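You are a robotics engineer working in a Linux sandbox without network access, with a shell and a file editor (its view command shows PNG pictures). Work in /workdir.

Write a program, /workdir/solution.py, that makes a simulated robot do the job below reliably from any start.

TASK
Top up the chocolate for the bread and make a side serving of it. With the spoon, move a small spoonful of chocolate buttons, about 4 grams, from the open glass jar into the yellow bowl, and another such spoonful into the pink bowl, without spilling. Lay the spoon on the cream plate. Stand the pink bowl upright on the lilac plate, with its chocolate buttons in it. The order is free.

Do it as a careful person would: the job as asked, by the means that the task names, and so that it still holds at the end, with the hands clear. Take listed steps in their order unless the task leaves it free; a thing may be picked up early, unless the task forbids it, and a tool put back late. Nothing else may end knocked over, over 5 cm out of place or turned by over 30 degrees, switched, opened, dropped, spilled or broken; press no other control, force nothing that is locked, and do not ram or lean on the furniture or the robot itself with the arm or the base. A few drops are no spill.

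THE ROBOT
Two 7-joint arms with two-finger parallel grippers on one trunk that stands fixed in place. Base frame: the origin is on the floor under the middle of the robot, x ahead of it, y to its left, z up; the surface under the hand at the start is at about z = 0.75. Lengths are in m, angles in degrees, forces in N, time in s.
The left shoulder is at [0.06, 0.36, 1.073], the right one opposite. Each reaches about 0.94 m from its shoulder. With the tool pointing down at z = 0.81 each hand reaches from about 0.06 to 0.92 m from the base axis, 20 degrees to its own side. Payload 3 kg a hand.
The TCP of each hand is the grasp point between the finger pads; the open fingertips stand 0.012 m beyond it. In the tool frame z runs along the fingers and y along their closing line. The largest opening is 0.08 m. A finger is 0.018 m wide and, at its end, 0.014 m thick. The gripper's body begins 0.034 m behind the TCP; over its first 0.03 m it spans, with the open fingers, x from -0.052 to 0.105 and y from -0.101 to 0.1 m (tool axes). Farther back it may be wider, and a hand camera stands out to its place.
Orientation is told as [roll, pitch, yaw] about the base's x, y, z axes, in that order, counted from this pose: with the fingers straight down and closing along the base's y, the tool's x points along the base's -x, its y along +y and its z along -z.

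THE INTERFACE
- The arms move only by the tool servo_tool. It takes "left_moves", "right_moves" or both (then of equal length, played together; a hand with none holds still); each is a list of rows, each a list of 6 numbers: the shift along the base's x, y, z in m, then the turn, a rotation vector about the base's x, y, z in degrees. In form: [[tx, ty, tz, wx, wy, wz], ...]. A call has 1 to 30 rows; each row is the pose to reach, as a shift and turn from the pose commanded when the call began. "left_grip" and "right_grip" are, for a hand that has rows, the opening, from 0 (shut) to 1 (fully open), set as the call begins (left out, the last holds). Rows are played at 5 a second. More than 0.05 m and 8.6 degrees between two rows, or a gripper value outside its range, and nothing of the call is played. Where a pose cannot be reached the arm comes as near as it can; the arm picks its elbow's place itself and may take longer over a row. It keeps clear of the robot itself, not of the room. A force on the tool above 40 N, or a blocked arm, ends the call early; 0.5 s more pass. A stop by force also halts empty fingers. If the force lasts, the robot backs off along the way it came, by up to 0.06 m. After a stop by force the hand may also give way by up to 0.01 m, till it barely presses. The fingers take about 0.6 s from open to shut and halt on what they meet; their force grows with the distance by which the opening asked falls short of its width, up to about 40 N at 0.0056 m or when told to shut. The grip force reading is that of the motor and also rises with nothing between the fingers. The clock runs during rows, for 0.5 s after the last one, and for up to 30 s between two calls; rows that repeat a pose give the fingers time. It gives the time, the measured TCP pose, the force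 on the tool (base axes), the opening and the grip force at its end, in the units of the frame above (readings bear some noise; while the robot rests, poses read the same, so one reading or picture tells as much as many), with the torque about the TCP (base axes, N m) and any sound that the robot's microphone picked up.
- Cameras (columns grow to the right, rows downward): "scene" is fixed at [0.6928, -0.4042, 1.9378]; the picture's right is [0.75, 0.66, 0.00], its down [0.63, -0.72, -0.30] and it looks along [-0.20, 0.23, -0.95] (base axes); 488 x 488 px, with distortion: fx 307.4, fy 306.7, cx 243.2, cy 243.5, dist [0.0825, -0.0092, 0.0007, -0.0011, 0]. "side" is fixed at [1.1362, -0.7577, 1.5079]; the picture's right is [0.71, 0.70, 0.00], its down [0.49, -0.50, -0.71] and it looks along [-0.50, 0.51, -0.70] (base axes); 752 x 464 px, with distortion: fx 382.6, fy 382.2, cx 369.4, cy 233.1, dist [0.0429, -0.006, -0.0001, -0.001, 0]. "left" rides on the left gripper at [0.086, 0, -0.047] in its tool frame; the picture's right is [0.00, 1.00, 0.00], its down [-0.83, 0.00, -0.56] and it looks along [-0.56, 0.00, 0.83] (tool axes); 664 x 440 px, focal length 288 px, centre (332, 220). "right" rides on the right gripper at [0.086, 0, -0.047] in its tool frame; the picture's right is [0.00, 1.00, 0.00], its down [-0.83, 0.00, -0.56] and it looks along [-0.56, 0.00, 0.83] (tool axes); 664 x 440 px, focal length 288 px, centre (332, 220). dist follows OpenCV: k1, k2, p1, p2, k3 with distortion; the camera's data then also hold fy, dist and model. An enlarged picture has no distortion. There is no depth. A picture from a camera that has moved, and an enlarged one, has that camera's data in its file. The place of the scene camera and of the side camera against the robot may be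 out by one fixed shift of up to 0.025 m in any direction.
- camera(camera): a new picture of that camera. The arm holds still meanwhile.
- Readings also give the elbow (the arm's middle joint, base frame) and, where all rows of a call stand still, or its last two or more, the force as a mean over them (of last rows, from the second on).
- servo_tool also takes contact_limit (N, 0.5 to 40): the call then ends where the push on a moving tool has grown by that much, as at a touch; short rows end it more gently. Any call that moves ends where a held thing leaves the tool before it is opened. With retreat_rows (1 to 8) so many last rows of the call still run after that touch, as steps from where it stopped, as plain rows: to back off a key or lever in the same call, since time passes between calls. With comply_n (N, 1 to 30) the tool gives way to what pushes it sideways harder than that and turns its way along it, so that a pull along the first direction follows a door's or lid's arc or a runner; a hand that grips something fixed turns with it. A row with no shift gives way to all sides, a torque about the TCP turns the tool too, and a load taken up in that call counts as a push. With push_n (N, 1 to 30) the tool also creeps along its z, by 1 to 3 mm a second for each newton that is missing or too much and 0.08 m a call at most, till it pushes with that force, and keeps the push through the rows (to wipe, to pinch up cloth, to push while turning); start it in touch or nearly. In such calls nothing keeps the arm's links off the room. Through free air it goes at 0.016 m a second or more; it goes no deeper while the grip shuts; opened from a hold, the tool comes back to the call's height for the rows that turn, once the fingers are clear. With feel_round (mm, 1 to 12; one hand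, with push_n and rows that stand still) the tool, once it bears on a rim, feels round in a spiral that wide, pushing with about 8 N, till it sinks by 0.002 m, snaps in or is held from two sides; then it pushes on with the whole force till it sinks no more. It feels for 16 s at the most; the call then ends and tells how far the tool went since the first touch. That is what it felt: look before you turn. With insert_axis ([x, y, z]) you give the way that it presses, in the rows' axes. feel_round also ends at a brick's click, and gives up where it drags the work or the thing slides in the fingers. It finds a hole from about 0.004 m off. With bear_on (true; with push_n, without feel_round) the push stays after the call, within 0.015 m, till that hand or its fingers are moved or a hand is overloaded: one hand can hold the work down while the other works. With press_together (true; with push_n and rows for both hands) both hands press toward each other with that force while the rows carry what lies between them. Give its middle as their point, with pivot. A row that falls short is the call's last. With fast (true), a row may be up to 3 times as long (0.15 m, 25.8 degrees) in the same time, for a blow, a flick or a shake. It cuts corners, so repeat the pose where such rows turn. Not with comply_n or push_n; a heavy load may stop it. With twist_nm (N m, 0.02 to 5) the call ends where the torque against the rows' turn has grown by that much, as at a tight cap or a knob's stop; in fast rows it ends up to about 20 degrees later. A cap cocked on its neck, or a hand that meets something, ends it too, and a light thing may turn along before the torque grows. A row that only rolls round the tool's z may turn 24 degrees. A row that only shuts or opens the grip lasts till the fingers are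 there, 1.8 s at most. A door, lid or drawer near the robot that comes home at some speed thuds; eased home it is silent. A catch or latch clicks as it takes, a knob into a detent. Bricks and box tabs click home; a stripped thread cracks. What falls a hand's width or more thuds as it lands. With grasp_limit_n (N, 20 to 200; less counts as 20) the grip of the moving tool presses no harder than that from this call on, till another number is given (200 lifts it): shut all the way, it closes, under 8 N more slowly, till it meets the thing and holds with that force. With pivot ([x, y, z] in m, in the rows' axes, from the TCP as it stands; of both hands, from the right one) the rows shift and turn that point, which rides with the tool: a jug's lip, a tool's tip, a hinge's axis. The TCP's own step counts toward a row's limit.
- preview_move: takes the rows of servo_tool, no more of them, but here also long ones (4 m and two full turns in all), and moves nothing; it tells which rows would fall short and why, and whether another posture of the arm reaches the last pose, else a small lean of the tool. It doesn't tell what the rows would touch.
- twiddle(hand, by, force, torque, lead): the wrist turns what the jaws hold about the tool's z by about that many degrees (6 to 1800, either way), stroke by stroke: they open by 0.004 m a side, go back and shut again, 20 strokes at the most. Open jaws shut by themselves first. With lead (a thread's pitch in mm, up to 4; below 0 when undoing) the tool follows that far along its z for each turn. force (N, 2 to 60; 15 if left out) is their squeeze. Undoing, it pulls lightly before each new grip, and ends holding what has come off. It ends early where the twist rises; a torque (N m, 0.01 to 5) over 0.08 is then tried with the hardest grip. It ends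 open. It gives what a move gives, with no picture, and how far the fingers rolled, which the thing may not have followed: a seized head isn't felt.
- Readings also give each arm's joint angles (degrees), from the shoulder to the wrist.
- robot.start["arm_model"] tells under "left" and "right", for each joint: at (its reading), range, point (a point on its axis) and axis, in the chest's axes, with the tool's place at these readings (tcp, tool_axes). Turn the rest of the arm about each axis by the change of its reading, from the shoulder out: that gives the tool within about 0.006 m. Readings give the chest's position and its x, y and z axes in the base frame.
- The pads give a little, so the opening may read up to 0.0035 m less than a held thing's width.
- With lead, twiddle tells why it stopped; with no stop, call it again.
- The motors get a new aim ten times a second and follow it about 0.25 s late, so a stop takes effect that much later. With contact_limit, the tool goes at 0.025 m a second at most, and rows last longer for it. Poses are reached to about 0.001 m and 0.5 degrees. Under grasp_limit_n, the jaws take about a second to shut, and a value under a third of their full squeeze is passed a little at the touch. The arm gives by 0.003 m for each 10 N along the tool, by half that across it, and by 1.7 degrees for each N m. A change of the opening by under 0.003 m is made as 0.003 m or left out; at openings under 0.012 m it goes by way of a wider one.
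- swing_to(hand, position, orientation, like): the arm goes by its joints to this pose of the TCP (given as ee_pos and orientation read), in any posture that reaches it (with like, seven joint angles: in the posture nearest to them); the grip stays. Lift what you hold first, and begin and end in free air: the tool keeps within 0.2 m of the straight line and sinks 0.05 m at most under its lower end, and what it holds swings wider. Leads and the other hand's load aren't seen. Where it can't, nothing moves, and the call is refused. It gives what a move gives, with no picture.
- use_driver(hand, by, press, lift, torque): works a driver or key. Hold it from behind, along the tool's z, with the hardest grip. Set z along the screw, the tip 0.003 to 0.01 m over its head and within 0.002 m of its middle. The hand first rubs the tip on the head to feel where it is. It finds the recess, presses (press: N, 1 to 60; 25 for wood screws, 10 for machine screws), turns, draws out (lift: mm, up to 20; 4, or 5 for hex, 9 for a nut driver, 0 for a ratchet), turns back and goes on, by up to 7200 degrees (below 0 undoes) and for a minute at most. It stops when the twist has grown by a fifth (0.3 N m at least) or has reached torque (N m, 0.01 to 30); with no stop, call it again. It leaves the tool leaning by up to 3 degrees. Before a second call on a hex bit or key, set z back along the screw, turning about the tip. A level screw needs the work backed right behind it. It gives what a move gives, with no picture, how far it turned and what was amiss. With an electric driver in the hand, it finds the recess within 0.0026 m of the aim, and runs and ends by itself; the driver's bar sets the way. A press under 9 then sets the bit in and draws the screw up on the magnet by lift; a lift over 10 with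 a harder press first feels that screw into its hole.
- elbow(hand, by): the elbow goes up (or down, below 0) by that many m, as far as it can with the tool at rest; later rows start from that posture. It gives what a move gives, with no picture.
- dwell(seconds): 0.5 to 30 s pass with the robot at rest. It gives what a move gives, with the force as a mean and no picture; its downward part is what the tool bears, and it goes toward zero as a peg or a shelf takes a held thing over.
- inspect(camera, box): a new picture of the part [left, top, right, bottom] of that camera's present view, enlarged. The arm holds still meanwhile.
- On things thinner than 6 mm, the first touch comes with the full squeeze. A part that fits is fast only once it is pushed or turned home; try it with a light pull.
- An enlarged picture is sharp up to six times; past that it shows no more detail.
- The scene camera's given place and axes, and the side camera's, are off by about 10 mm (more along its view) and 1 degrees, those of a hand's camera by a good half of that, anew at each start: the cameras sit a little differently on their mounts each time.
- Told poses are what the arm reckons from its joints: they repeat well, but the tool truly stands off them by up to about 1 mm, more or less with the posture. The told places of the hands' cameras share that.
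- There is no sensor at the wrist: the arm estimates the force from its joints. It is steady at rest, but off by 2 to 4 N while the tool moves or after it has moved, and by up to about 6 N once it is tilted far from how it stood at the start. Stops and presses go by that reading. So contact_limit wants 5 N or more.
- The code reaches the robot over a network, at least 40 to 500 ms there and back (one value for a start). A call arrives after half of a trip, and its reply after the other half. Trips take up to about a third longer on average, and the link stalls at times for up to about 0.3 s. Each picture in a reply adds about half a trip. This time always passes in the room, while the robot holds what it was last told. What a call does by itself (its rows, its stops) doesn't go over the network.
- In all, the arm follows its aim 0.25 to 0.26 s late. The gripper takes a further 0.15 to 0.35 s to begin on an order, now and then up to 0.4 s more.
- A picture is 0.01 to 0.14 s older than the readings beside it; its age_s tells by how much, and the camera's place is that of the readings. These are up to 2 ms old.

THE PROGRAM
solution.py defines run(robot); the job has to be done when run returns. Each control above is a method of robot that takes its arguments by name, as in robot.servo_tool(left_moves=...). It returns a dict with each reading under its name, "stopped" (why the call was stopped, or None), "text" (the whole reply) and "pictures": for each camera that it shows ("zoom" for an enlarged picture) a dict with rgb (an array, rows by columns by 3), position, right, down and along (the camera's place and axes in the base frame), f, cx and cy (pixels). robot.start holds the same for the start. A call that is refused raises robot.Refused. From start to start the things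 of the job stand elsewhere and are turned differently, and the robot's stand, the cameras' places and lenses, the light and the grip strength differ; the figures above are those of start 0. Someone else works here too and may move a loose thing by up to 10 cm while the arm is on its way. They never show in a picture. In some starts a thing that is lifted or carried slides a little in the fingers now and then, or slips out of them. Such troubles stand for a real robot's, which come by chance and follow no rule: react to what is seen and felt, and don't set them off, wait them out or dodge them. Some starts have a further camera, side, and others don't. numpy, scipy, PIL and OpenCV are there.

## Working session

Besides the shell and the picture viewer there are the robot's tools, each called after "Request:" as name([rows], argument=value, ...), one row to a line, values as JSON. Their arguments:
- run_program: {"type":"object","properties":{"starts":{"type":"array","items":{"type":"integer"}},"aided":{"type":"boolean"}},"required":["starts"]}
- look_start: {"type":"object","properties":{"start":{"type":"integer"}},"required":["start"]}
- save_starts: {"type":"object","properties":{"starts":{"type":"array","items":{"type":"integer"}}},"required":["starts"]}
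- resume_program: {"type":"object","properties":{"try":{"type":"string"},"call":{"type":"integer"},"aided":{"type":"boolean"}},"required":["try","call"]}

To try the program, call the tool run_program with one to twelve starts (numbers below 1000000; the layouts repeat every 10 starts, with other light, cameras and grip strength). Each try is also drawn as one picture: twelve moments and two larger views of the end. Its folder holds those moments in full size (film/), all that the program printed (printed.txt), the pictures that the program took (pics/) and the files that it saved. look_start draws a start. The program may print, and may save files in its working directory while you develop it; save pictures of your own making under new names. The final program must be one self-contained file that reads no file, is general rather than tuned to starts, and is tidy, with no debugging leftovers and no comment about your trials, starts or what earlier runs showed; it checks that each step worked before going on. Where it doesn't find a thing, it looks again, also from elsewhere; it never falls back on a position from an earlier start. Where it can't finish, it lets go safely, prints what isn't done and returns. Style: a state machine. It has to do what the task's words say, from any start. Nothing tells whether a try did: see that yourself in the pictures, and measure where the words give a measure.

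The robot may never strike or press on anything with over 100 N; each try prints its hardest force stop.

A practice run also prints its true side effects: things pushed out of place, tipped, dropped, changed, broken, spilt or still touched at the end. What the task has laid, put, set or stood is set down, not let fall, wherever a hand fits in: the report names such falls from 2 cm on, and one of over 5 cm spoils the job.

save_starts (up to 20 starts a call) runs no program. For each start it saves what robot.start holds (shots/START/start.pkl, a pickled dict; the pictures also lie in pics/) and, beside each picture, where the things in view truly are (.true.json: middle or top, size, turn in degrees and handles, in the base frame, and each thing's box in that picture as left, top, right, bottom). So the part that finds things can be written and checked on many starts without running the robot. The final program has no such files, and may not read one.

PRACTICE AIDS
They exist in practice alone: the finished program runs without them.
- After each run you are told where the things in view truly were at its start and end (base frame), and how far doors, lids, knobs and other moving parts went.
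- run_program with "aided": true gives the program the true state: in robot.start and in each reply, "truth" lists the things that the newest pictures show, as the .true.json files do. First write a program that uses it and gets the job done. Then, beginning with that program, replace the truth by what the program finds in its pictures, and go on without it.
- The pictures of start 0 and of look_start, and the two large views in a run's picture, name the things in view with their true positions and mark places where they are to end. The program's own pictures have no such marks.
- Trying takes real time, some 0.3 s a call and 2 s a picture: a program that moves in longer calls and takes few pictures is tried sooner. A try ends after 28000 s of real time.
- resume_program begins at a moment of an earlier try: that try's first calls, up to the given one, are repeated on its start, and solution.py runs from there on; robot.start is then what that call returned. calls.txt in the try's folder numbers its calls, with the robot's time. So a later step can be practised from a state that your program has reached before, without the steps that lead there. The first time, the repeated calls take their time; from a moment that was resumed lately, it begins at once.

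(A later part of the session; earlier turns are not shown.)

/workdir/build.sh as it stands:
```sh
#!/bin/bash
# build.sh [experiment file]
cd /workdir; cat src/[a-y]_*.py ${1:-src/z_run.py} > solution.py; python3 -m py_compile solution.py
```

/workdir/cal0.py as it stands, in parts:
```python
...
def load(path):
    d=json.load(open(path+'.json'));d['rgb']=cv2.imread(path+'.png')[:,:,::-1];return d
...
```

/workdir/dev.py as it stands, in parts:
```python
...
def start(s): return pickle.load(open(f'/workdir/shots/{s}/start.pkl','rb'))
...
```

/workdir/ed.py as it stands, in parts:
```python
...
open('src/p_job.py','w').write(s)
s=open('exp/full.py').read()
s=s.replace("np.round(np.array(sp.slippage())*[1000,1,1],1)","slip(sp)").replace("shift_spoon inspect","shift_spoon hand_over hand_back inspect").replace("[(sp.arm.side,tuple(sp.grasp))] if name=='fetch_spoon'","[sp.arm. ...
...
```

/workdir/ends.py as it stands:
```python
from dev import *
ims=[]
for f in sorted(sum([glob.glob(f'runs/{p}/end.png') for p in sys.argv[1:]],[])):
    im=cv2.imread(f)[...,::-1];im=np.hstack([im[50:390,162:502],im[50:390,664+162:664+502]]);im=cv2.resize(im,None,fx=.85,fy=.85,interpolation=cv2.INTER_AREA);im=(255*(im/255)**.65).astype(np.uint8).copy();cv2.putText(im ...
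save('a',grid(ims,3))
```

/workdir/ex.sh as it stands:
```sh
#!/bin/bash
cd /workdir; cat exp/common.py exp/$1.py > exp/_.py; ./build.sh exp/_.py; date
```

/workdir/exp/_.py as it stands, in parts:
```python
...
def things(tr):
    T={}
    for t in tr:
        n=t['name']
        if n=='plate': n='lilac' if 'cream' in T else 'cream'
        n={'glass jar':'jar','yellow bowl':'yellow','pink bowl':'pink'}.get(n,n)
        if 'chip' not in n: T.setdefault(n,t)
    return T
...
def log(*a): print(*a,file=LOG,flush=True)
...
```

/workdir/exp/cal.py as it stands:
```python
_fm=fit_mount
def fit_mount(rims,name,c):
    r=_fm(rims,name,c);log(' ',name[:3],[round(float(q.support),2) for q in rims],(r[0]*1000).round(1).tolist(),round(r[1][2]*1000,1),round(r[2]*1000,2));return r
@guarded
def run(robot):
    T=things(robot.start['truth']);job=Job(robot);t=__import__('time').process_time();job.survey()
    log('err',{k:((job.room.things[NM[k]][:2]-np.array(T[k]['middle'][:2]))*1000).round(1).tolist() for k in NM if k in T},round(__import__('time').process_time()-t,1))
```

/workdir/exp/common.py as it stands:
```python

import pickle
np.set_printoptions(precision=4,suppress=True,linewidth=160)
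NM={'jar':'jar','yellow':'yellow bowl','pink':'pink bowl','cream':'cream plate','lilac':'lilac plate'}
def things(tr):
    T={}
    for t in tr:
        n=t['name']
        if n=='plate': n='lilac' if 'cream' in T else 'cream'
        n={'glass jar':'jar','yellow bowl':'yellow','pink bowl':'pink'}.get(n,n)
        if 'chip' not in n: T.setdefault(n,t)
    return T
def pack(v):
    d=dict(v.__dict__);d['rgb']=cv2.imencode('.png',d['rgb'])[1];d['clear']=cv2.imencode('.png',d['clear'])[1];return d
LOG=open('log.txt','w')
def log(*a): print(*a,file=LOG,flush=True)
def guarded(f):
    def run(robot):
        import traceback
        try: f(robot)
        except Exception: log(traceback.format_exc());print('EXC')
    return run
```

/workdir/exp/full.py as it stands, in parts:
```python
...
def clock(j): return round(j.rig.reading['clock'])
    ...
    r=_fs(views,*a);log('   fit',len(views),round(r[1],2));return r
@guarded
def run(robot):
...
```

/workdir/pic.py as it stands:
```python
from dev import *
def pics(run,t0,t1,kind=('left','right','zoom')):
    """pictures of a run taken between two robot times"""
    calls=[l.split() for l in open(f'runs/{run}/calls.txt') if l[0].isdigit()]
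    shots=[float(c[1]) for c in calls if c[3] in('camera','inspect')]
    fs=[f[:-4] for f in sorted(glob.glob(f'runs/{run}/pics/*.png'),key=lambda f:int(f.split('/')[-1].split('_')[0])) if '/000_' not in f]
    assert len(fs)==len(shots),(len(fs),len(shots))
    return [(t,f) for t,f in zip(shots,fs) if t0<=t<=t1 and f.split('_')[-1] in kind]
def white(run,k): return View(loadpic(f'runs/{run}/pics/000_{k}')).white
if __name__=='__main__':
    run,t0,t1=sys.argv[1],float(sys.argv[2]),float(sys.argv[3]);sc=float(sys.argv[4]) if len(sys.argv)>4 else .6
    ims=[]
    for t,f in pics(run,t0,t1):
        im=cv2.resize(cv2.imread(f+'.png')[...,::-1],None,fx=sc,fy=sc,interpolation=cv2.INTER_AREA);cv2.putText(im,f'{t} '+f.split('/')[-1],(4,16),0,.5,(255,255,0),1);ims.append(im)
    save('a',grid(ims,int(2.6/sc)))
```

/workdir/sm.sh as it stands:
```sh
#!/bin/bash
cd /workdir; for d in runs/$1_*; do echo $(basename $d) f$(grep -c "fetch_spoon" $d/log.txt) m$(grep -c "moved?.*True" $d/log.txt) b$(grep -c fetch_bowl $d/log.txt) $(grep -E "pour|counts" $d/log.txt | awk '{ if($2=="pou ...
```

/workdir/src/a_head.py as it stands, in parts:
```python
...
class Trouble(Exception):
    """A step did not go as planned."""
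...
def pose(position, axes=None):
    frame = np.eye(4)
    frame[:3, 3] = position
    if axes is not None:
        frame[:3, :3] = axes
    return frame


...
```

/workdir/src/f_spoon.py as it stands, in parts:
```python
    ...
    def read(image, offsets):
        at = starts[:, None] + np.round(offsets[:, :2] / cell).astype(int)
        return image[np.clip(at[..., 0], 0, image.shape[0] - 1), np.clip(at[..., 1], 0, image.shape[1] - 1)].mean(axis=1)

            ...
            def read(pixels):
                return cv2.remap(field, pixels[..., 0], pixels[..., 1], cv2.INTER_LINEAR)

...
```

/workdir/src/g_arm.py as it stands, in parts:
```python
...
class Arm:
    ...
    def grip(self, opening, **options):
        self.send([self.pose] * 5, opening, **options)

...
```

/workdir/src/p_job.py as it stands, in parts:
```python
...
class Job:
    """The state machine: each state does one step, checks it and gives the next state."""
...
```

Request:
run_program(starts=[130,131,132,133,134,136,137,138,139,141,145,149], aided=true)

```text
start 130: the program ran to its end; ended at 573 s after 280 calls; force stops 0; side effects: none; picture: runs/026_start130/film.png
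truly, at the start (base frame, m): spoon middle [0.529, 0.21, 0.759], turned 92.0 degrees; glass jar middle [0.648, 0.356, 0.804], turned 43.0 degrees; yellow bowl middle [0.664, -0.089, 0.775], turned 168.0 degrees; pink bowl middle [0.392, -0.055, 0.775], turned 50.0 degrees; plate middle [0.453, -0.373, 0.759], turned 118.0 degrees; plate middle [0.891, -0.424, 0.759], turned -126.0 degrees; chocolate chip middle [0.661, -0.107, 0.759], turned 109.0 degrees; chocolate chip middle [0.635, -0.075, 0.76], turned -123.0 degrees; chocolate chip middle [0.643, -0.085, 0.759], turned 130.0 degrees; chocolate chip middle [0.657, -0.094, 0.759], turned 165.0 degrees; chocolate chip middle [0.644, -0.075, 0.762], turned 54.0 degrees; chocolate chip middle [0.79, 0.073, 0.777], turned -166.0 degrees; chocolate chip middle [0.649, -0.058, 0.773], turned -127.0 degrees; chocolate chip middle [0.801, 0.071, 0.779], turned -147.0 degrees; chocolate chip middle [0.656, -0.077, 0.759], turned -134.0 degrees; chocolate chip middle [0.775, 0.058, 0.766], turned 155.0 degrees
truly, at the end (base frame, m): spoon middle [0.43, -0.366, 0.772], turned -15.0 degrees; glass jar middle [0.648, 0.355, 0.804], turned 42.0 degrees; yellow bowl middle [0.664, -0.089, 0.775], turned 168.0 degrees; pink bowl middle [0.896, -0.431, 0.785], turned 170.0 degrees; plate middle [0.453, -0.373, 0.759], turned 118.0 degrees; plate middle [0.891, -0.424, 0.759], turned -126.0 degrees
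Done: the yellow bowl got about 3.5 g
Done: the pink bowl got about 4.2 g
Done: laying the spoon on the cream plate
Done: standing the pink bowl on the lilac plate

start 131: the program ran to its end; ended at 604 s after 283 calls; force stops 0; side effects: none; picture: runs/026_start131/film.png
truly, at the start (base frame, m): spoon middle [0.406, 0.185, 0.759], turned -21.0 degrees; glass jar middle [0.64, 0.45, 0.804], turned 99.0 degrees; yellow bowl middle [0.606, 0.036, 0.775], turned -90.0 degrees; pink bowl middle [0.353, 0.005, 0.775], turned 24.0 degrees; plate middle [0.435, -0.343, 0.759], turned -14.0 degrees; plate middle [0.851, -0.228, 0.759], turned 88.0 degrees; chocolate chip middle [0.602, 0.067, 0.76], turned -33.0 degrees; chocolate chip middle [0.578, 0.047, 0.76], turned -50.0 degrees; chocolate chip middle [0.589, 0.052, 0.76], turned -25.0 degrees; chocolate chip middle [0.568, 0.025, 0.767], turned -122.0 degrees; chocolate chip middle [0.755, -0.055, 0.777], turned 10.0 degrees; chocolate chip middle [0.774, -0.061, 0.779], turned -80.0 degrees; chocolate chip middle [0.576, 0.028, 0.764], turned -18.0 degrees; chocolate chip middle [0.577, 0.036, 0.76], turned 175.0 degrees; chocolate chip middle [0.785, -0.072, 0.777], turned -63.0 degrees; chocolate chip middle [0.584, 0.023, 0.769], turned 67.0 degrees
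truly, at the end (base frame, m): spoon middle [0.412, -0.336, 0.772], turned -15.0 degrees; glass jar middle [0.64, 0.448, 0.804], turned 100.0 degrees; yellow bowl middle [0.606, 0.036, 0.775], turned -90.0 degrees; pink bowl middle [0.851, -0.227, 0.785], turned -75.0 degrees; plate middle [0.435, -0.343, 0.759], turned -14.0 degrees; plate middle [0.851, -0.228, 0.759], turned 88.0 degrees
truly, parts that move: kitchen scale tare button slides from 0 (shut) to 2 (open) mm: -0 at the start, -0 to -0 on the way, -0 at the end
Done: the yellow bowl got about 4.2 g
Done: the pink bowl got about 3.5 g
Done: laying the spoon on the cream plate
Done: standing the pink bowl on the lilac plate

start 132: the program ran to its end; ended at 536 s after 270 calls; force stops 0; side effects: none; picture: runs/026_start132/film.png
truly, at the start (base frame, m): spoon middle [0.381, 0.19, 0.759], turned -61.0 degrees; glass jar middle [0.535, 0.208, 0.804], turned 140.0 degrees; yellow bowl middle [0.556, -0.063, 0.775], turned -90.0 degrees; pink bowl middle [0.395, -0.054, 0.775], turned -11.0 degrees; plate middle [0.453, -0.443, 0.759], turned -93.0 degrees; plate middle [0.752, -0.362, 0.759], turned -119.0 degrees; chocolate chip middle [0.706, 0.028, 0.777], turned 117.0 degrees; chocolate chip middle [0.722, 0.036, 0.777], turned 97.0 degrees; chocolate chip middle [0.69, 0.023, 0.777], turned -166.0 degrees; chocolate chip middle [0.701, 0.021, 0.779], turned -147.0 degrees; chocolate chip middle [0.723, 0.061, 0.765], turned 127.0 degrees; chocolate chip middle [0.713, 0.018, 0.777], turned 141.0 degrees; chocolate chip middle [0.74, 0.061, 0.765], turned -63.0 degrees; chocolate chip middle [0.723, 0.017, 0.779], turned 137.0 degrees; chocolate chip middle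 [0.703, 0.007, 0.777], turned 18.0 degrees; chocolate chip middle [0.758, 0.035, 0.776], turned -46.0 degrees
truly, at the end (base frame, m): spoon middle [0.429, -0.436, 0.772], turned -15.0 degrees; glass jar middle [0.535, 0.207, 0.804], turned 140.0 degrees; yellow bowl middle [0.556, -0.063, 0.775], turned -90.0 degrees; pink bowl middle [0.753, -0.363, 0.785], turned -10.0 degrees; plate middle [0.453, -0.443, 0.759], turned -93.0 degrees; plate middle [0.752, -0.362, 0.759], turned -119.0 degrees
Done: the yellow bowl got about 4.2 g
Done: the pink bowl got about 4.2 g
Done: laying the spoon on the cream plate
Done: standing the pink bowl on the lilac plate

start 133: the program ran to its end; ended at 527 s after 263 calls; force stops 0; side effects: none; picture: runs/026_start133/film.png
truly, at the start (base frame, m): spoon middle [0.465, 0.255, 0.759], turned -113.0 degrees; glass jar middle [0.59, 0.331, 0.804], turned 104.0 degrees; yellow bowl middle [0.467, 0.053, 0.775], turned -36.0 degrees; pink bowl middle [0.345, -0.225, 0.775], turned 123.0 degrees; plate middle [0.555, -0.167, 0.759], turned 16.0 degrees; plate middle [0.739, -0.453, 0.759], turned -98.0 degrees; chocolate chip middle [0.477, 0.068, 0.759], turned -95.0 degrees; chocolate chip middle [0.459, 0.07, 0.759], turned -36.0 degrees; chocolate chip middle [0.475, 0.055, 0.759], turned -39.0 degrees; chocolate chip middle [0.468, 0.018, 0.773], turned 29.0 degrees; chocolate chip middle [0.484, 0.04, 0.759], turned -74.0 degrees; chocolate chip middle [0.465, 0.028, 0.769], turned 120.0 degrees; chocolate chip middle [0.44, 0.068, 0.76], turned 21.0 degrees; chocolate chip middle [0.463, 0.051, 0.759], turned -124.0 degrees; chocolate chip middle [0.479, 0.032, 0.762], turned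 -150.0 degrees; chocolate chip middle [0.47, 0.039, 0.759], turned 22.0 degrees
truly, at the end (base frame, m): spoon middle [0.532, -0.161, 0.772], turned -15.0 degrees; glass jar middle [0.59, 0.33, 0.804], turned 104.0 degrees; yellow bowl middle [0.467, 0.053, 0.775], turned -36.0 degrees; pink bowl middle [0.739, -0.454, 0.785], turned 143.0 degrees; plate middle [0.555, -0.167, 0.759], turned 16.0 degrees; plate middle [0.739, -0.453, 0.759], turned -98.0 degrees
Done: the yellow bowl got about 3.5 g
Done: the pink bowl got about 3.5 g
Done: laying the spoon on the cream plate
Done: standing the pink bowl on the lilac plate

start 134: the program ran to its end; ended at 525 s after 262 calls; force stops 0; side effects: none; picture: runs/026_start134/film.png
truly, at the start (base frame, m): spoon middle [0.422, 0.238, 0.759], turned 89.0 degrees; glass jar middle [0.667, 0.27, 0.804], turned 103.0 degrees; yellow bowl middle [0.636, -0.08, 0.775], turned -84.0 degrees; pink bowl middle [0.38, -0.028, 0.775], turned 36.0 degrees; plate middle [0.504, -0.297, 0.759], turned -120.0 degrees; plate middle [0.783, -0.358, 0.759], turned 128.0 degrees; chocolate chip middle [0.611, -0.104, 0.773], turned -19.0 degrees; chocolate chip middle [0.79, 0.073, 0.777], turned -166.0 degrees; chocolate chip middle [0.631, -0.113, 0.76], turned -15.0 degrees; chocolate chip middle [0.619, -0.107, 0.759], turned -163.0 degrees; chocolate chip middle [0.616, -0.095, 0.769], turned 72.0 degrees; chocolate chip middle [0.801, 0.071, 0.779], turned -147.0 degrees; chocolate chip middle [0.6, -0.094, 0.767], turned -121.0 degrees; chocolate chip middle [0.806, 0.078, 0.777], turned 117.0 degrees; chocolate chip middle [0.628, -0.104, 0.762], turned 162.0 degrees; chocolate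 chip middle [0.775, 0.058, 0.766], turned 155.0 degrees
truly, at the end (base frame, m): spoon middle [0.478, -0.29, 0.772], turned -15.0 degrees; glass jar middle [0.667, 0.267, 0.804], turned 103.0 degrees; yellow bowl middle [0.636, -0.08, 0.775], turned -84.0 degrees; pink bowl middle [0.784, -0.356, 0.785], turned -46.0 degrees; plate middle [0.504, -0.297, 0.759], turned -120.0 degrees; plate middle [0.783, -0.358, 0.759], turned 128.0 degrees
Done: the yellow bowl got about 4.2 g
Done: the pink bowl got about 3.5 g
Done: laying the spoon on the cream plate
Done: standing the pink bowl on the lilac plate

start 136: the program ran to its end; ended at 515 s after 242 calls; force stops 0; side effects: none; picture: runs/026_start136/film.png
truly, at the start (base frame, m): spoon middle [0.433, 0.225, 0.759], turned -28.0 degrees; glass jar middle [0.557, 0.454, 0.804], turned 107.0 degrees; yellow bowl middle [0.617, 0.018, 0.775], turned 88.0 degrees; pink bowl middle [0.442, 0.033, 0.775], turned 55.0 degrees; plate middle [0.471, -0.264, 0.759], turned 39.0 degrees; plate middle [0.75, -0.299, 0.759], turned 18.0 degrees; chocolate chip middle [0.62, -0.013, 0.76], turned 145.0 degrees; chocolate chip middle [0.607, 0.002, 0.759], turned 88.0 degrees; chocolate chip middle [0.599, 0.018, 0.759], turned 29.0 degrees; chocolate chip middle [0.633, 0.002, 0.76], turned 154.0 degrees; chocolate chip middle [0.611, 0.024, 0.759], turned 85.0 degrees; chocolate chip middle [0.621, 0.016, 0.759], turned 0.0 degrees; chocolate chip middle [0.644, 0.006, 0.76], turned 128.0 degrees; chocolate chip middle [0.639, 0.03, 0.769], turned -115.0 degrees; chocolate chip middle [0.627, 0.028, 0.759], turned 147.0 degrees; chocolate chip middle [0.645, 0.038, 0.773], turned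 153.0 degrees
truly, at the end (base frame, m): spoon middle [0.444, -0.257, 0.772], turned -15.0 degrees; glass jar middle [0.557, 0.453, 0.804], turned 107.0 degrees; yellow bowl middle [0.617, 0.018, 0.775], turned 88.0 degrees; pink bowl middle [0.75, -0.3, 0.785], turned 55.0 degrees; plate middle [0.471, -0.264, 0.759], turned 39.0 degrees; plate middle [0.75, -0.299, 0.759], turned 18.0 degrees
truly, parts that move: kitchen scale tare button slides from 0 (shut) to 2 (open) mm: -0 at the start, -0 to -0 on the way, -0 at the end
Done: the yellow bowl got about 3.5 g
Done: the pink bowl got about 3.5 g
Done: laying the spoon on the cream plate
Done: standing the pink bowl on the lilac plate

start 137: the program ran to its end; ended at 499 s after 263 calls; force stops 0; side effects: none; picture: runs/026_start137/film.png
truly, at the start (base frame, m): spoon middle [0.416, 0.23, 0.759], turned 18.0 degrees; glass jar middle [0.678, 0.238, 0.804], turned 34.0 degrees; yellow bowl middle [0.632, -0.018, 0.775], turned -44.0 degrees; pink bowl middle [0.388, -0.086, 0.775], turned 39.0 degrees; plate middle [0.452, -0.317, 0.759], turned 123.0 degrees; plate middle [0.935, -0.288, 0.759], turned -3.0 degrees; chocolate chip middle [0.628, -0.053, 0.773], turned 21.0 degrees; chocolate chip middle [0.614, -0.052, 0.767], turned -81.0 degrees; chocolate chip middle [0.607, 0.001, 0.76], turned 13.0 degrees; chocolate chip middle [0.626, -0.043, 0.769], turned 112.0 degrees; chocolate chip middle [0.618, -0.045, 0.764], turned 28.0 degrees; chocolate chip middle [0.627, 0.0, 0.759], turned -44.0 degrees; chocolate chip middle [0.612, -0.039, 0.76], turned -139.0 degrees; chocolate chip middle [0.605, -0.03, 0.76], turned -4.0 degrees; chocolate chip middle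 [0.636, -0.05, 0.759], turned -123.0 degrees; chocolate chip middle [0.644, -0.005, 0.759], turned -103.0 degrees
truly, at the end (base frame, m): spoon middle [0.429, -0.311, 0.772], turned -15.0 degrees; glass jar middle [0.678, 0.238, 0.804], turned 34.0 degrees; yellow bowl middle [0.632, -0.018, 0.775], turned -44.0 degrees; pink bowl middle [0.936, -0.289, 0.785], turned 159.0 degrees; plate middle [0.452, -0.317, 0.759], turned 123.0 degrees; plate middle [0.935, -0.288, 0.759], turned -3.0 degrees
Done: the yellow bowl got about 4.2 g
Done: the pink bowl got about 3.5 g
Done: laying the spoon on the cream plate
Done: standing the pink bowl on the lilac plate

start 138: the program ran to its end; ended at 617 s after 314 calls; force stops 0; side effects: none; picture: runs/026_start138/film.png
truly, at the start (base frame, m): spoon middle [0.373, 0.258, 0.759], turned 49.0 degrees; glass jar middle [0.582, 0.299, 0.804], turned -87.0 degrees; yellow bowl middle [0.556, -0.014, 0.775], turned -90.0 degrees; pink bowl middle [0.293, -0.049, 0.775], turned -49.0 degrees; plate middle [0.4, -0.367, 0.759], turned 43.0 degrees; plate middle [0.81, -0.365, 0.759], turned -64.0 degrees; chocolate chip middle [0.706, 0.078, 0.777], turned 117.0 degrees; chocolate chip middle [0.722, 0.086, 0.777], turned 97.0 degrees; chocolate chip middle [0.69, 0.073, 0.777], turned -166.0 degrees; chocolate chip middle [0.701, 0.071, 0.779], turned -147.0 degrees; chocolate chip middle [0.713, 0.068, 0.777], turned 141.0 degrees; chocolate chip middle [0.723, 0.067, 0.779], turned 137.0 degrees; chocolate chip middle [0.723, 0.111, 0.765], turned 127.0 degrees; chocolate chip middle [0.703, 0.056, 0.777], turned 18.0 degrees; chocolate chip middle [0.719, 0.059, 0.777], turned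 -77.0 degrees; chocolate chip middle [0.732, 0.066, 0.777], turned 84.0 degrees
truly, at the end (base frame, m): spoon middle [0.421, -0.355, 0.772], turned -150.0 degrees; glass jar middle [0.582, 0.29, 0.804], turned -88.0 degrees; yellow bowl middle [0.556, -0.014, 0.775], turned -90.0 degrees; pink bowl middle [0.812, -0.366, 0.785], turned -130.0 degrees; plate middle [0.4, -0.367, 0.759], turned 43.0 degrees; plate middle [0.81, -0.365, 0.759], turned -64.0 degrees
Done: the yellow bowl got about 3.5 g
Done: the pink bowl got about 3.5 g
Done: laying the spoon on the cream plate
Done: standing the pink bowl on the lilac plate

start 139: the program ran to its end; ended at 562 s after 276 calls; force stops 0; side effects: none; picture: runs/026_start139/film.png
truly, at the start (base frame, m): spoon middle [0.317, 0.321, 0.759], turned 104.0 degrees; glass jar middle [0.592, 0.412, 0.804], turned 34.0 degrees; yellow bowl middle [0.454, -0.023, 0.775], turned 88.0 degrees; pink bowl middle [0.409, 0.129, 0.775], turned 179.0 degrees; plate middle [0.34, -0.28, 0.759], turned 37.0 degrees; plate middle [0.634, -0.408, 0.759], turned -52.0 degrees; chocolate chip middle [0.676, -0.102, 0.765], turned -29.0 degrees; chocolate chip middle [0.705, -0.104, 0.777], turned 10.0 degrees; chocolate chip middle [0.492, -0.014, 0.767], turned 51.0 degrees; chocolate chip middle [0.457, -0.054, 0.76], turned 145.0 degrees; chocolate chip middle [0.482, -0.003, 0.773], turned 153.0 degrees; chocolate chip middle [0.481, -0.035, 0.76], turned 128.0 degrees; chocolate chip middle [0.697, -0.07, 0.777], turned 155.0 degrees; chocolate chip middle [0.47, -0.039, 0.76], turned 153.0 degrees; chocolate chip middle [0.476, -0.011, 0.769], turned -116.0 degrees; chocolate chip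 middle [0.483, -0.016, 0.764], turned 160.0 degrees
truly, at the end (base frame, m): spoon middle [0.317, -0.274, 0.772], turned -15.0 degrees; glass jar middle [0.592, 0.409, 0.804], turned 34.0 degrees; yellow bowl middle [0.454, -0.023, 0.775], turned 88.0 degrees; pink bowl middle [0.635, -0.408, 0.785], turned 179.0 degrees; plate middle [0.34, -0.28, 0.759], turned 37.0 degrees; plate middle [0.634, -0.408, 0.759], turned -52.0 degrees
fetch_spoon: the spoon is not in the fingers
Done: the yellow bowl got about 4.2 g
Done: the pink bowl got about 3.5 g
Done: laying the spoon on the cream plate
Done: standing the pink bowl on the lilac plate

start 141: the program ran to its end; ended at 563 s after 267 calls; force stops 0; side effects: none; picture: runs/026_start141/film.png
truly, at the start (base frame, m): spoon middle [0.406, 0.185, 0.759], turned -21.0 degrees; glass jar middle [0.64, 0.45, 0.804], turned 99.0 degrees; yellow bowl middle [0.606, 0.036, 0.775], turned -90.0 degrees; pink bowl middle [0.353, 0.005, 0.775], turned 24.0 degrees; plate middle [0.435, -0.343, 0.759], turned -14.0 degrees; plate middle [0.851, -0.228, 0.759], turned 88.0 degrees; chocolate chip middle [0.602, 0.067, 0.76], turned -33.0 degrees; chocolate chip middle [0.589, 0.052, 0.76], turned -25.0 degrees; chocolate chip middle [0.578, 0.047, 0.76], turned -50.0 degrees; chocolate chip middle [0.568, 0.025, 0.767], turned -122.0 degrees; chocolate chip middle [0.576, 0.028, 0.764], turned -18.0 degrees; chocolate chip middle [0.577, 0.036, 0.76], turned 175.0 degrees; chocolate chip middle [0.615, 0.053, 0.759], turned -90.0 degrees; chocolate chip middle [0.584, 0.023, 0.769], turned 67.0 degrees; chocolate chip middle [0.578, 0.016, 0.773], turned -26.0 degrees; chocolate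 chip middle [0.602, 0.038, 0.759], turned -179.0 degrees
truly, at the end (base frame, m): spoon middle [0.408, -0.335, 0.772], turned -15.0 degrees; glass jar middle [0.64, 0.45, 0.804], turned 99.0 degrees; yellow bowl middle [0.606, 0.036, 0.775], turned -90.0 degrees; pink bowl middle [0.851, -0.227, 0.785], turned -75.0 degrees; plate middle [0.435, -0.343, 0.759], turned -14.0 degrees; plate middle [0.851, -0.228, 0.759], turned 88.0 degrees
truly, parts that move: kitchen scale tare button slides from 0 (shut) to 2 (open) mm: -0 at the start, -0 to -0 on the way, -0 at the end
fetch_spoon: the right arm was stopped: stopped in row 5 (right hand): the held thing left the tool; the commanded pose is now the measured one
Done: the yellow bowl got about 4.2 g
Done: the pink bowl got about 4.2 g
Done: laying the spoon on the cream plate
Done: standing the pink bowl on the lilac plate

start 145: the program ran to its end; ended at 583 s after 305 calls; force stops 0; side effects: none; picture: runs/026_start145/film.png
truly, at the start (base frame, m): spoon middle [0.342, 0.181, 0.759], turned -79.0 degrees; glass jar middle [0.703, 0.314, 0.804], turned 52.0 degrees; yellow bowl middle [0.61, 0.012, 0.775], turned 59.0 degrees; pink bowl middle [0.388, -0.092, 0.775], turned -95.0 degrees; plate middle [0.458, -0.313, 0.759], turned 154.0 degrees; plate middle [0.767, -0.453, 0.759], turned 3.0 degrees; chocolate chip middle [0.594, 0.021, 0.759], turned 0.0 degrees; chocolate chip middle [0.608, 0.02, 0.759], turned 55.0 degrees; chocolate chip middle [0.621, 0.03, 0.759], turned 21.0 degrees; chocolate chip middle [0.594, 0.003, 0.759], turned 59.0 degrees; chocolate chip middle [0.644, 0.015, 0.773], turned 124.0 degrees; chocolate chip middle [0.63, 0.026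, 0.762], turned -55.0 degrees; chocolate chip middle [0.633, 0.035, 0.76], turned 128.0 degrees; chocolate chip middle [0.636, 0.012, 0.769], turned -145.0 degrees; chocolate chip middle [0.613, 0.009, 0.759], turned -30.0 degrees; chocolate chip middle [0.624, 0.016, 0.759], turned 117.0 degrees
truly, at the end (base frame, m): spoon middle [0.434, -0.306, 0.772], turned -15.0 degrees; glass jar middle [0.703, 0.308, 0.804], turned 51.0 degrees; yellow bowl middle [0.61, 0.012, 0.775], turned 59.0 degrees; pink bowl middle [0.772, -0.451, 0.785], turned -55.0 degrees; plate middle [0.458, -0.313, 0.759], turned 154.0 degrees; plate middle [0.767, -0.453, 0.759], turned 3.0 degrees
hand_over: the right arm was stopped: stopped (right hand): the held thing left the tool; the commanded pose is now the measured one
Done: the yellow bowl got about 3.5 g
Done: the pink bowl got about 3.5 g
Done: laying the spoon on the cream plate
Done: standing the pink bowl on the lilac plate

start 149: the program ran to its end; ended at 489 s after 249 calls; force stops 0; side effects: none; picture: runs/026_start149/film.png
truly, at the start (base frame, m): spoon middle [0.317, 0.321, 0.759], turned 104.0 degrees; glass jar middle [0.592, 0.412, 0.804], turned 34.0 degrees; yellow bowl middle [0.454, -0.023, 0.775], turned 88.0 degrees; pink bowl middle [0.409, 0.129, 0.775], turned 179.0 degrees; plate middle [0.34, -0.28, 0.759], turned 37.0 degrees; plate middle [0.634, -0.408, 0.759], turned -52.0 degrees; chocolate chip middle [0.705, -0.105, 0.777], turned 10.0 degrees; chocolate chip middle [0.724, -0.111, 0.779], turned -80.0 degrees; chocolate chip middle [0.716, -0.104, 0.777], turned 96.0 degrees; chocolate chip middle [0.676, -0.103, 0.765], turned -29.0 degrees;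 chocolate chip middle [0.713, -0.09, 0.777], turned 98.0 degrees; chocolate chip middle [0.697, -0.07, 0.777], turned 155.0 degrees; chocolate chip middle [0.735, -0.122, 0.777], turned -63.0 degrees; chocolate chip middle [0.731, -0.108, 0.777], turned 180.0 degrees; chocolate chip middle [0.708, -0.079, 0.777], turned -22.0 degrees; chocolate chip middle [0.727, -0.097, 0.777], turned 113.0 degrees
truly, at the end (base frame, m): spoon middle [0.316, -0.274, 0.772], turned -15.0 degrees; glass jar middle [0.592, 0.408, 0.804], turned 33.0 degrees; yellow bowl middle [0.454, -0.023, 0.775], turned 88.0 degrees; pink bowl middle [0.633, -0.408, 0.785], turned 179.0 degrees; plate middle [0.34, -0.28, 0.759], turned 37.0 degrees; plate middle [0.634, -0.408, 0.759], turned -52.0 degrees
truly, parts that move: kitchen scale tare button slides from 0 (shut) to 2 (open) mm: -0 at the start, -0 to -0 on the way, -0 at the end
Done: the yellow bowl got about 4.2 g
Done: the pink bowl got about 3.5 g
Done: laying the spoon on the cream plate
Done: standing the pink bowl on the lilac plate
```

```bash
cd /workdir && ./sm.sh 026; python ends.py '026*'
```

```text
026_start130 f1 m0 b1 [8,9] [4] [5] inspect->pour POUR [3] [4] [6] inspect->pour POUR
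026_start131 f1 m0 b1 [8] [6] inspect->pour POUR [1] [7] [7] [5] inspect->pour POUR
026_start132 f2 m0 b1 [6] inspect->pour POUR [3] [4] [6] inspect->pour POUR
026_start133 f1 m0 b1 [8] [3] [4] [5] inspect->pour POUR [5] inspect->pour POUR
026_start134 f1 m0 b1 [6] inspect->pour POUR [3] [7] [9] [5] inspect->pour POUR
026_start136 f1 m0 b1 [8] [5] inspect->pour POUR [3] [5] inspect->pour POUR
026_start137 f1 m0 b1 [9] [6] inspect->pour POUR [1] [3] [5] inspect->pour POUR
026_start138 f1 m0 b1 [2] [4] [4] [3] [4] [3] [5] inspect->pour POUR [5] inspect->pour POUR
026_start139 f4 m0 b1 [6] inspect->pour POUR [5] inspect->pour POUR 89 fetch_spoon !! Trouble('the spoon is not in the fingers') 0.0802 0.0
026_start141 f2 m0 b1 [7] [6] inspect->pour POUR [3,4] [6] inspect->pour POUR 103 fetch_spoon !! Trouble('the right arm was stopped: stopped in row 5 (right hand): the held thing left the tool; the commanded pose is now the meas
026_start145 f2 m0 b1 [8] [4] [5] inspect->pour POUR [1] [3] [5] inspect->pour POUR 89 hand_over !! Trouble('the right arm was stopped: stopped (right hand): the held thing left the tool; the commanded pose is now the measured one') 0
026_start149 f2 m0 b1 [6] inspect->pour POUR [2] [5] inspect->pour POUR
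```

View /workdir/v/a.png

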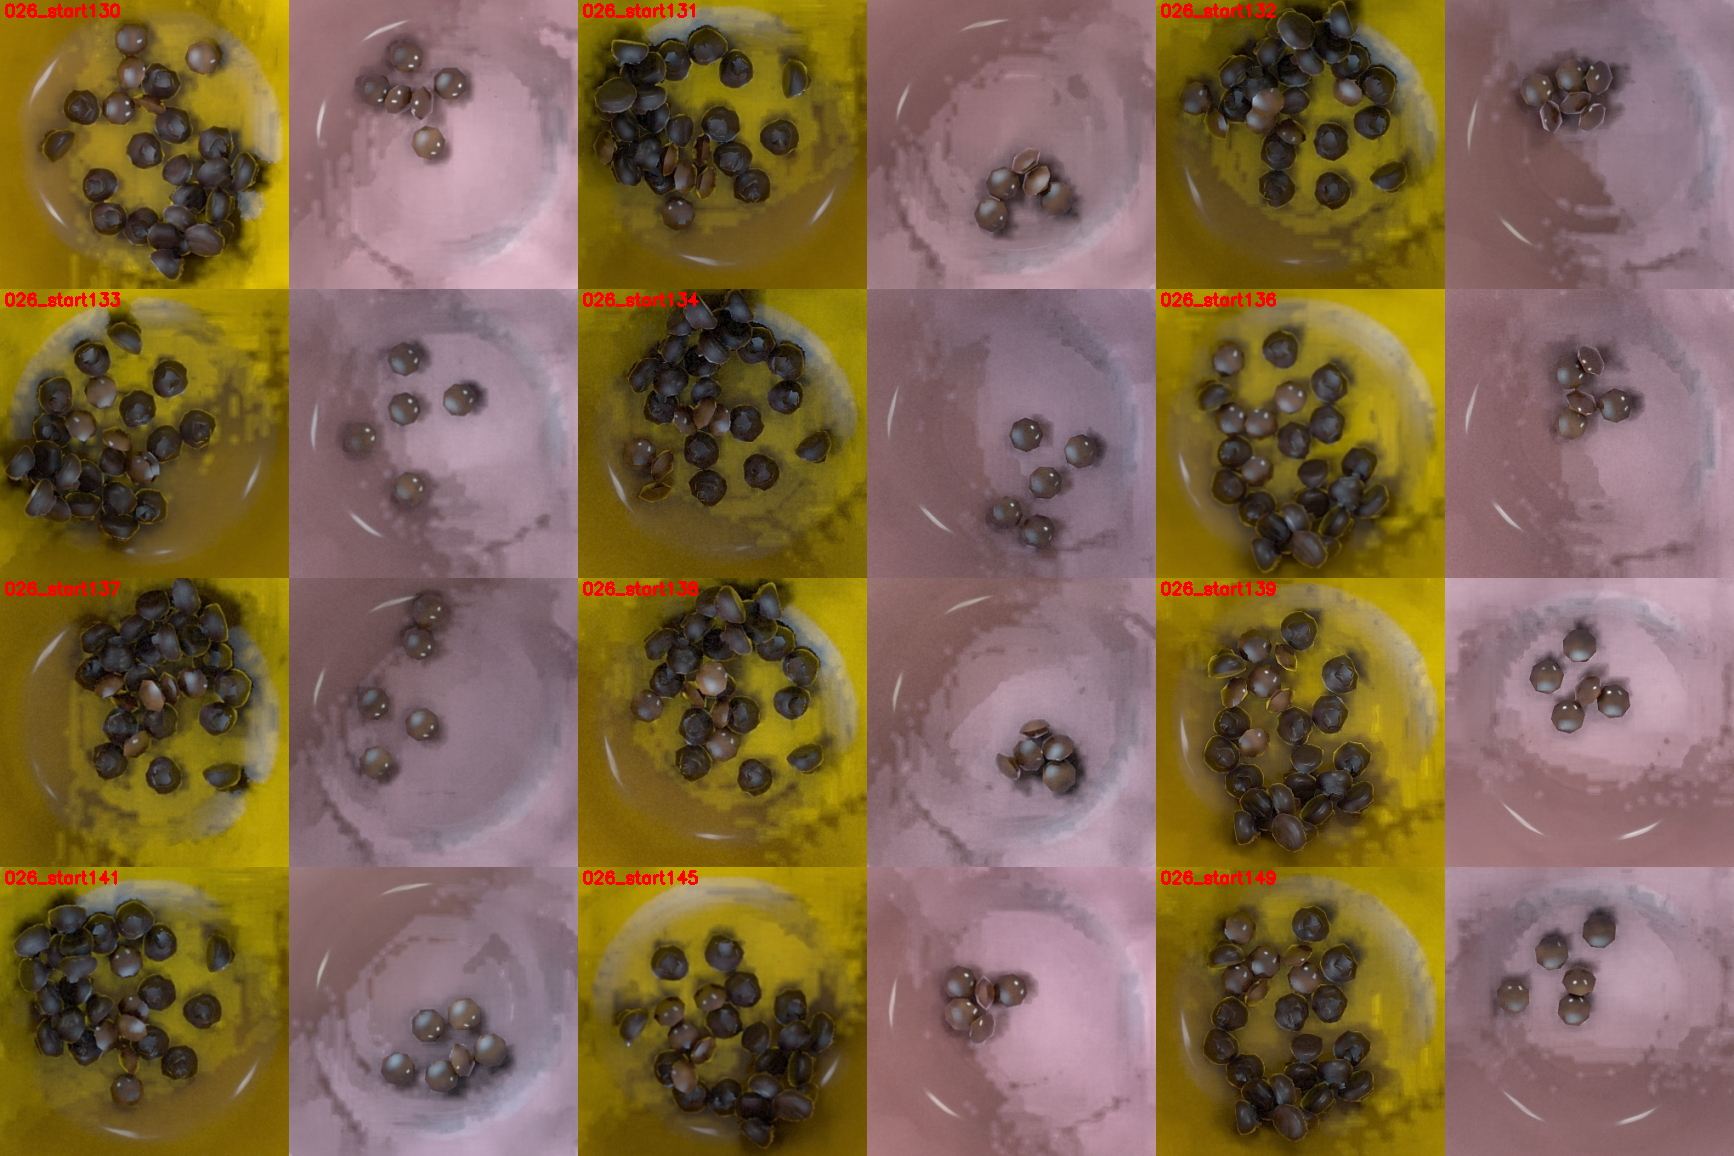

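```bash
cd /workdir && awk '$2>=78 && $2<=105' runs/026_start145/calls.txt | tr '\n' ';'; head -30 runs/026_start145/log.txt | grep -v "  " | cut -c1-200; python pic.py 026_start145 70 125 0.5; cp v/a.png v/b.png;  python pic.py 026_start139 70 125 0.5; python - <<'E'
import cv2,numpy as np
a=cv2.imread('/workdir/v/b.png');b=cv2.imread('/workdir/v/a.png');cv2.imwrite('/workdir/v/b.png',np.vstack([a,b]))
E
```

```text
54 79.6 s servo_tool;55 81.5 s servo_tool;56 83.1 s servo_tool;57 84.9 s servo_tool;58 86.9 s servo_tool;59 87.8 s servo_tool;60 89.1 s swing_to;61 90.7 s servo_tool;62 92.7 s servo_tool;63 94.2 s servo_tool;64 96.4 s servo_tool;65 97.1 s servo_tool;66 98.7 s servo_tool;67 99.5 s servo_tool;68 101.0 s servo_tool;69 103.7 s swing_to;66 survey -> choose cpu 6.8
87 fetch_spoon -> choose cpu 1.4 right (0.014, 180) 0.0054
89 hand_over !! Trouble('the right arm was stopped: stopped (right hand): the held thing left the tool; the commanded pose is now the measured one') 0.08 0.0
101 recover -> choose cpu 0.0
125 fetch_spoon -> choose cpu 1.5 right (0.014, 180) 0.0053
147 hand_over -> choose cpu 0.2 left (-0.077, None) 0.0027
157 inspect -> scoop cpu 0.7 0 {'yellow bowl': 0, 'pink bowl': 0} slip [1.4, 0.5, -1.1, -0.4, -0.8, -0.8] d 0.0175 0.0027
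176 scoop -> inspect cpu 0.3
188 inspect -> scoop cpu 7.0 8 {'yellow bowl': 0, 'pink bowl': 0} slip [1.5, -0.6, -3.5, -1.1, -1.8, -0.4] d 0.0175 0.0027
222 scoop -> inspect cpu 0.5
234 inspect -> scoop cpu 4.1 4 {'yellow bowl': 0, 'pink bowl': 0} slip [1.7, -0.8, -4.1, -0.9, -2.4, -0.3] d 0.0184 0.0027
```

View /workdir/v/b.png

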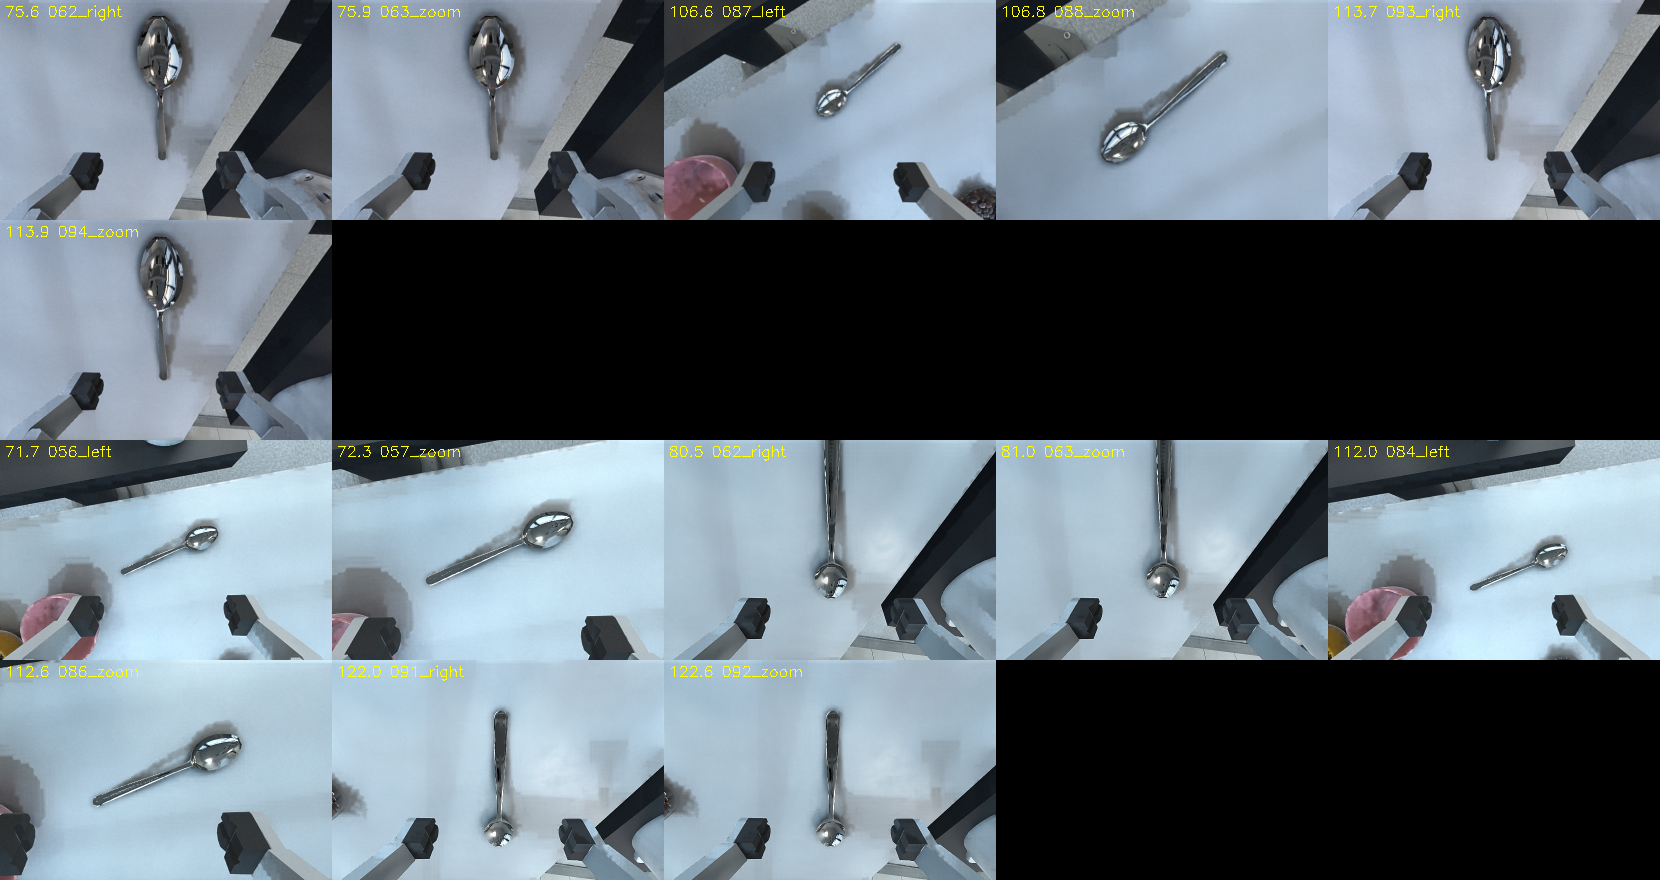

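```bash
cd /workdir && python - <<'E'
s=open('exp/full.py').read()
head=s[:s.index('@guarded')]
open('exp/drop.py','w').write(head+'''
class Done(Exception): pass
def dropper(job,kind):
    sp=job.spoon;state={'n':0}
    def drop():
        state['n']=1;log(clock(job),'DROP',kind,sp.pose[:3,3].round(3).tolist());sp.arm.grip(.03);raise Trouble('dropped')
    if kind=='meet':
        cg=sp.check_grip
        def check():
            cg()
            if not state['n'] and not sp.flat and sp.pose[2,0]<-.4: drop()
        sp.check_grip=check
    elif kind=='show':
        sh=sp.show
        def show():
            sh()
            if not state['n']: drop()
        sp.show=show
    elif kind in('jar','bowl'):
        wk=sp.work
        def work(name,start,*stages):
            if not state['n'] and (name=='jar')==(kind=='jar'):
                wk(name,start,*stages[:-1],stages[-1][:5]);drop()
            wk(name,start,*stages)
        sp.work=work
    ins=job.inspect
    def inspect():
        r=ins()
        if state['n']: raise Done()
        return r
    job.inspect=inspect
@guarded
def run(robot):
    global MOST_TROUBLES
    MOST_TROUBLES=TROUBLES
    T=things(robot.start['truth']);job=Job(robot);dropper(job,KIND(T))
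    try: job.run()
    except Done: log('RECOVERED')
TROUBLES=3
def KIND(T): return 'meet' if round(T['spoon'].get('middle',T['spoon'].get('top'))[0]*1000) in(529,406,381) else 'show'
''')
E
python - <<'E'
import json
print(json.load(open('/workdir/shots/0/pics/000_scene.true.json'))['things'][0])
E
./ex.sh drop
```

```text
{'name': 'spoon', 'centre': [0.529, 0.21, 0.759], 'size': [0.189, 0.039, 0.018], 'yaw': 92.0, 'tilt': 0, 'foot_top_z': [0.75, 0.768], 'handles': [[0.53, 0.184, 0.758]], 'box': [296, 188, 326, 222]}
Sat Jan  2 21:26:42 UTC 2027
```

```bash
cd /workdir && sed -i "s/T\['spoon'\].get('middle',T\['spoon'\].get('top'))\[0\]/T['spoon']['centre'][0]/" exp/drop.py && sed -i "s/\['middle'\]/['centre']/" exp/cal.py && ./ex.sh drop
```

```text
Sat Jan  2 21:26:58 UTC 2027
```

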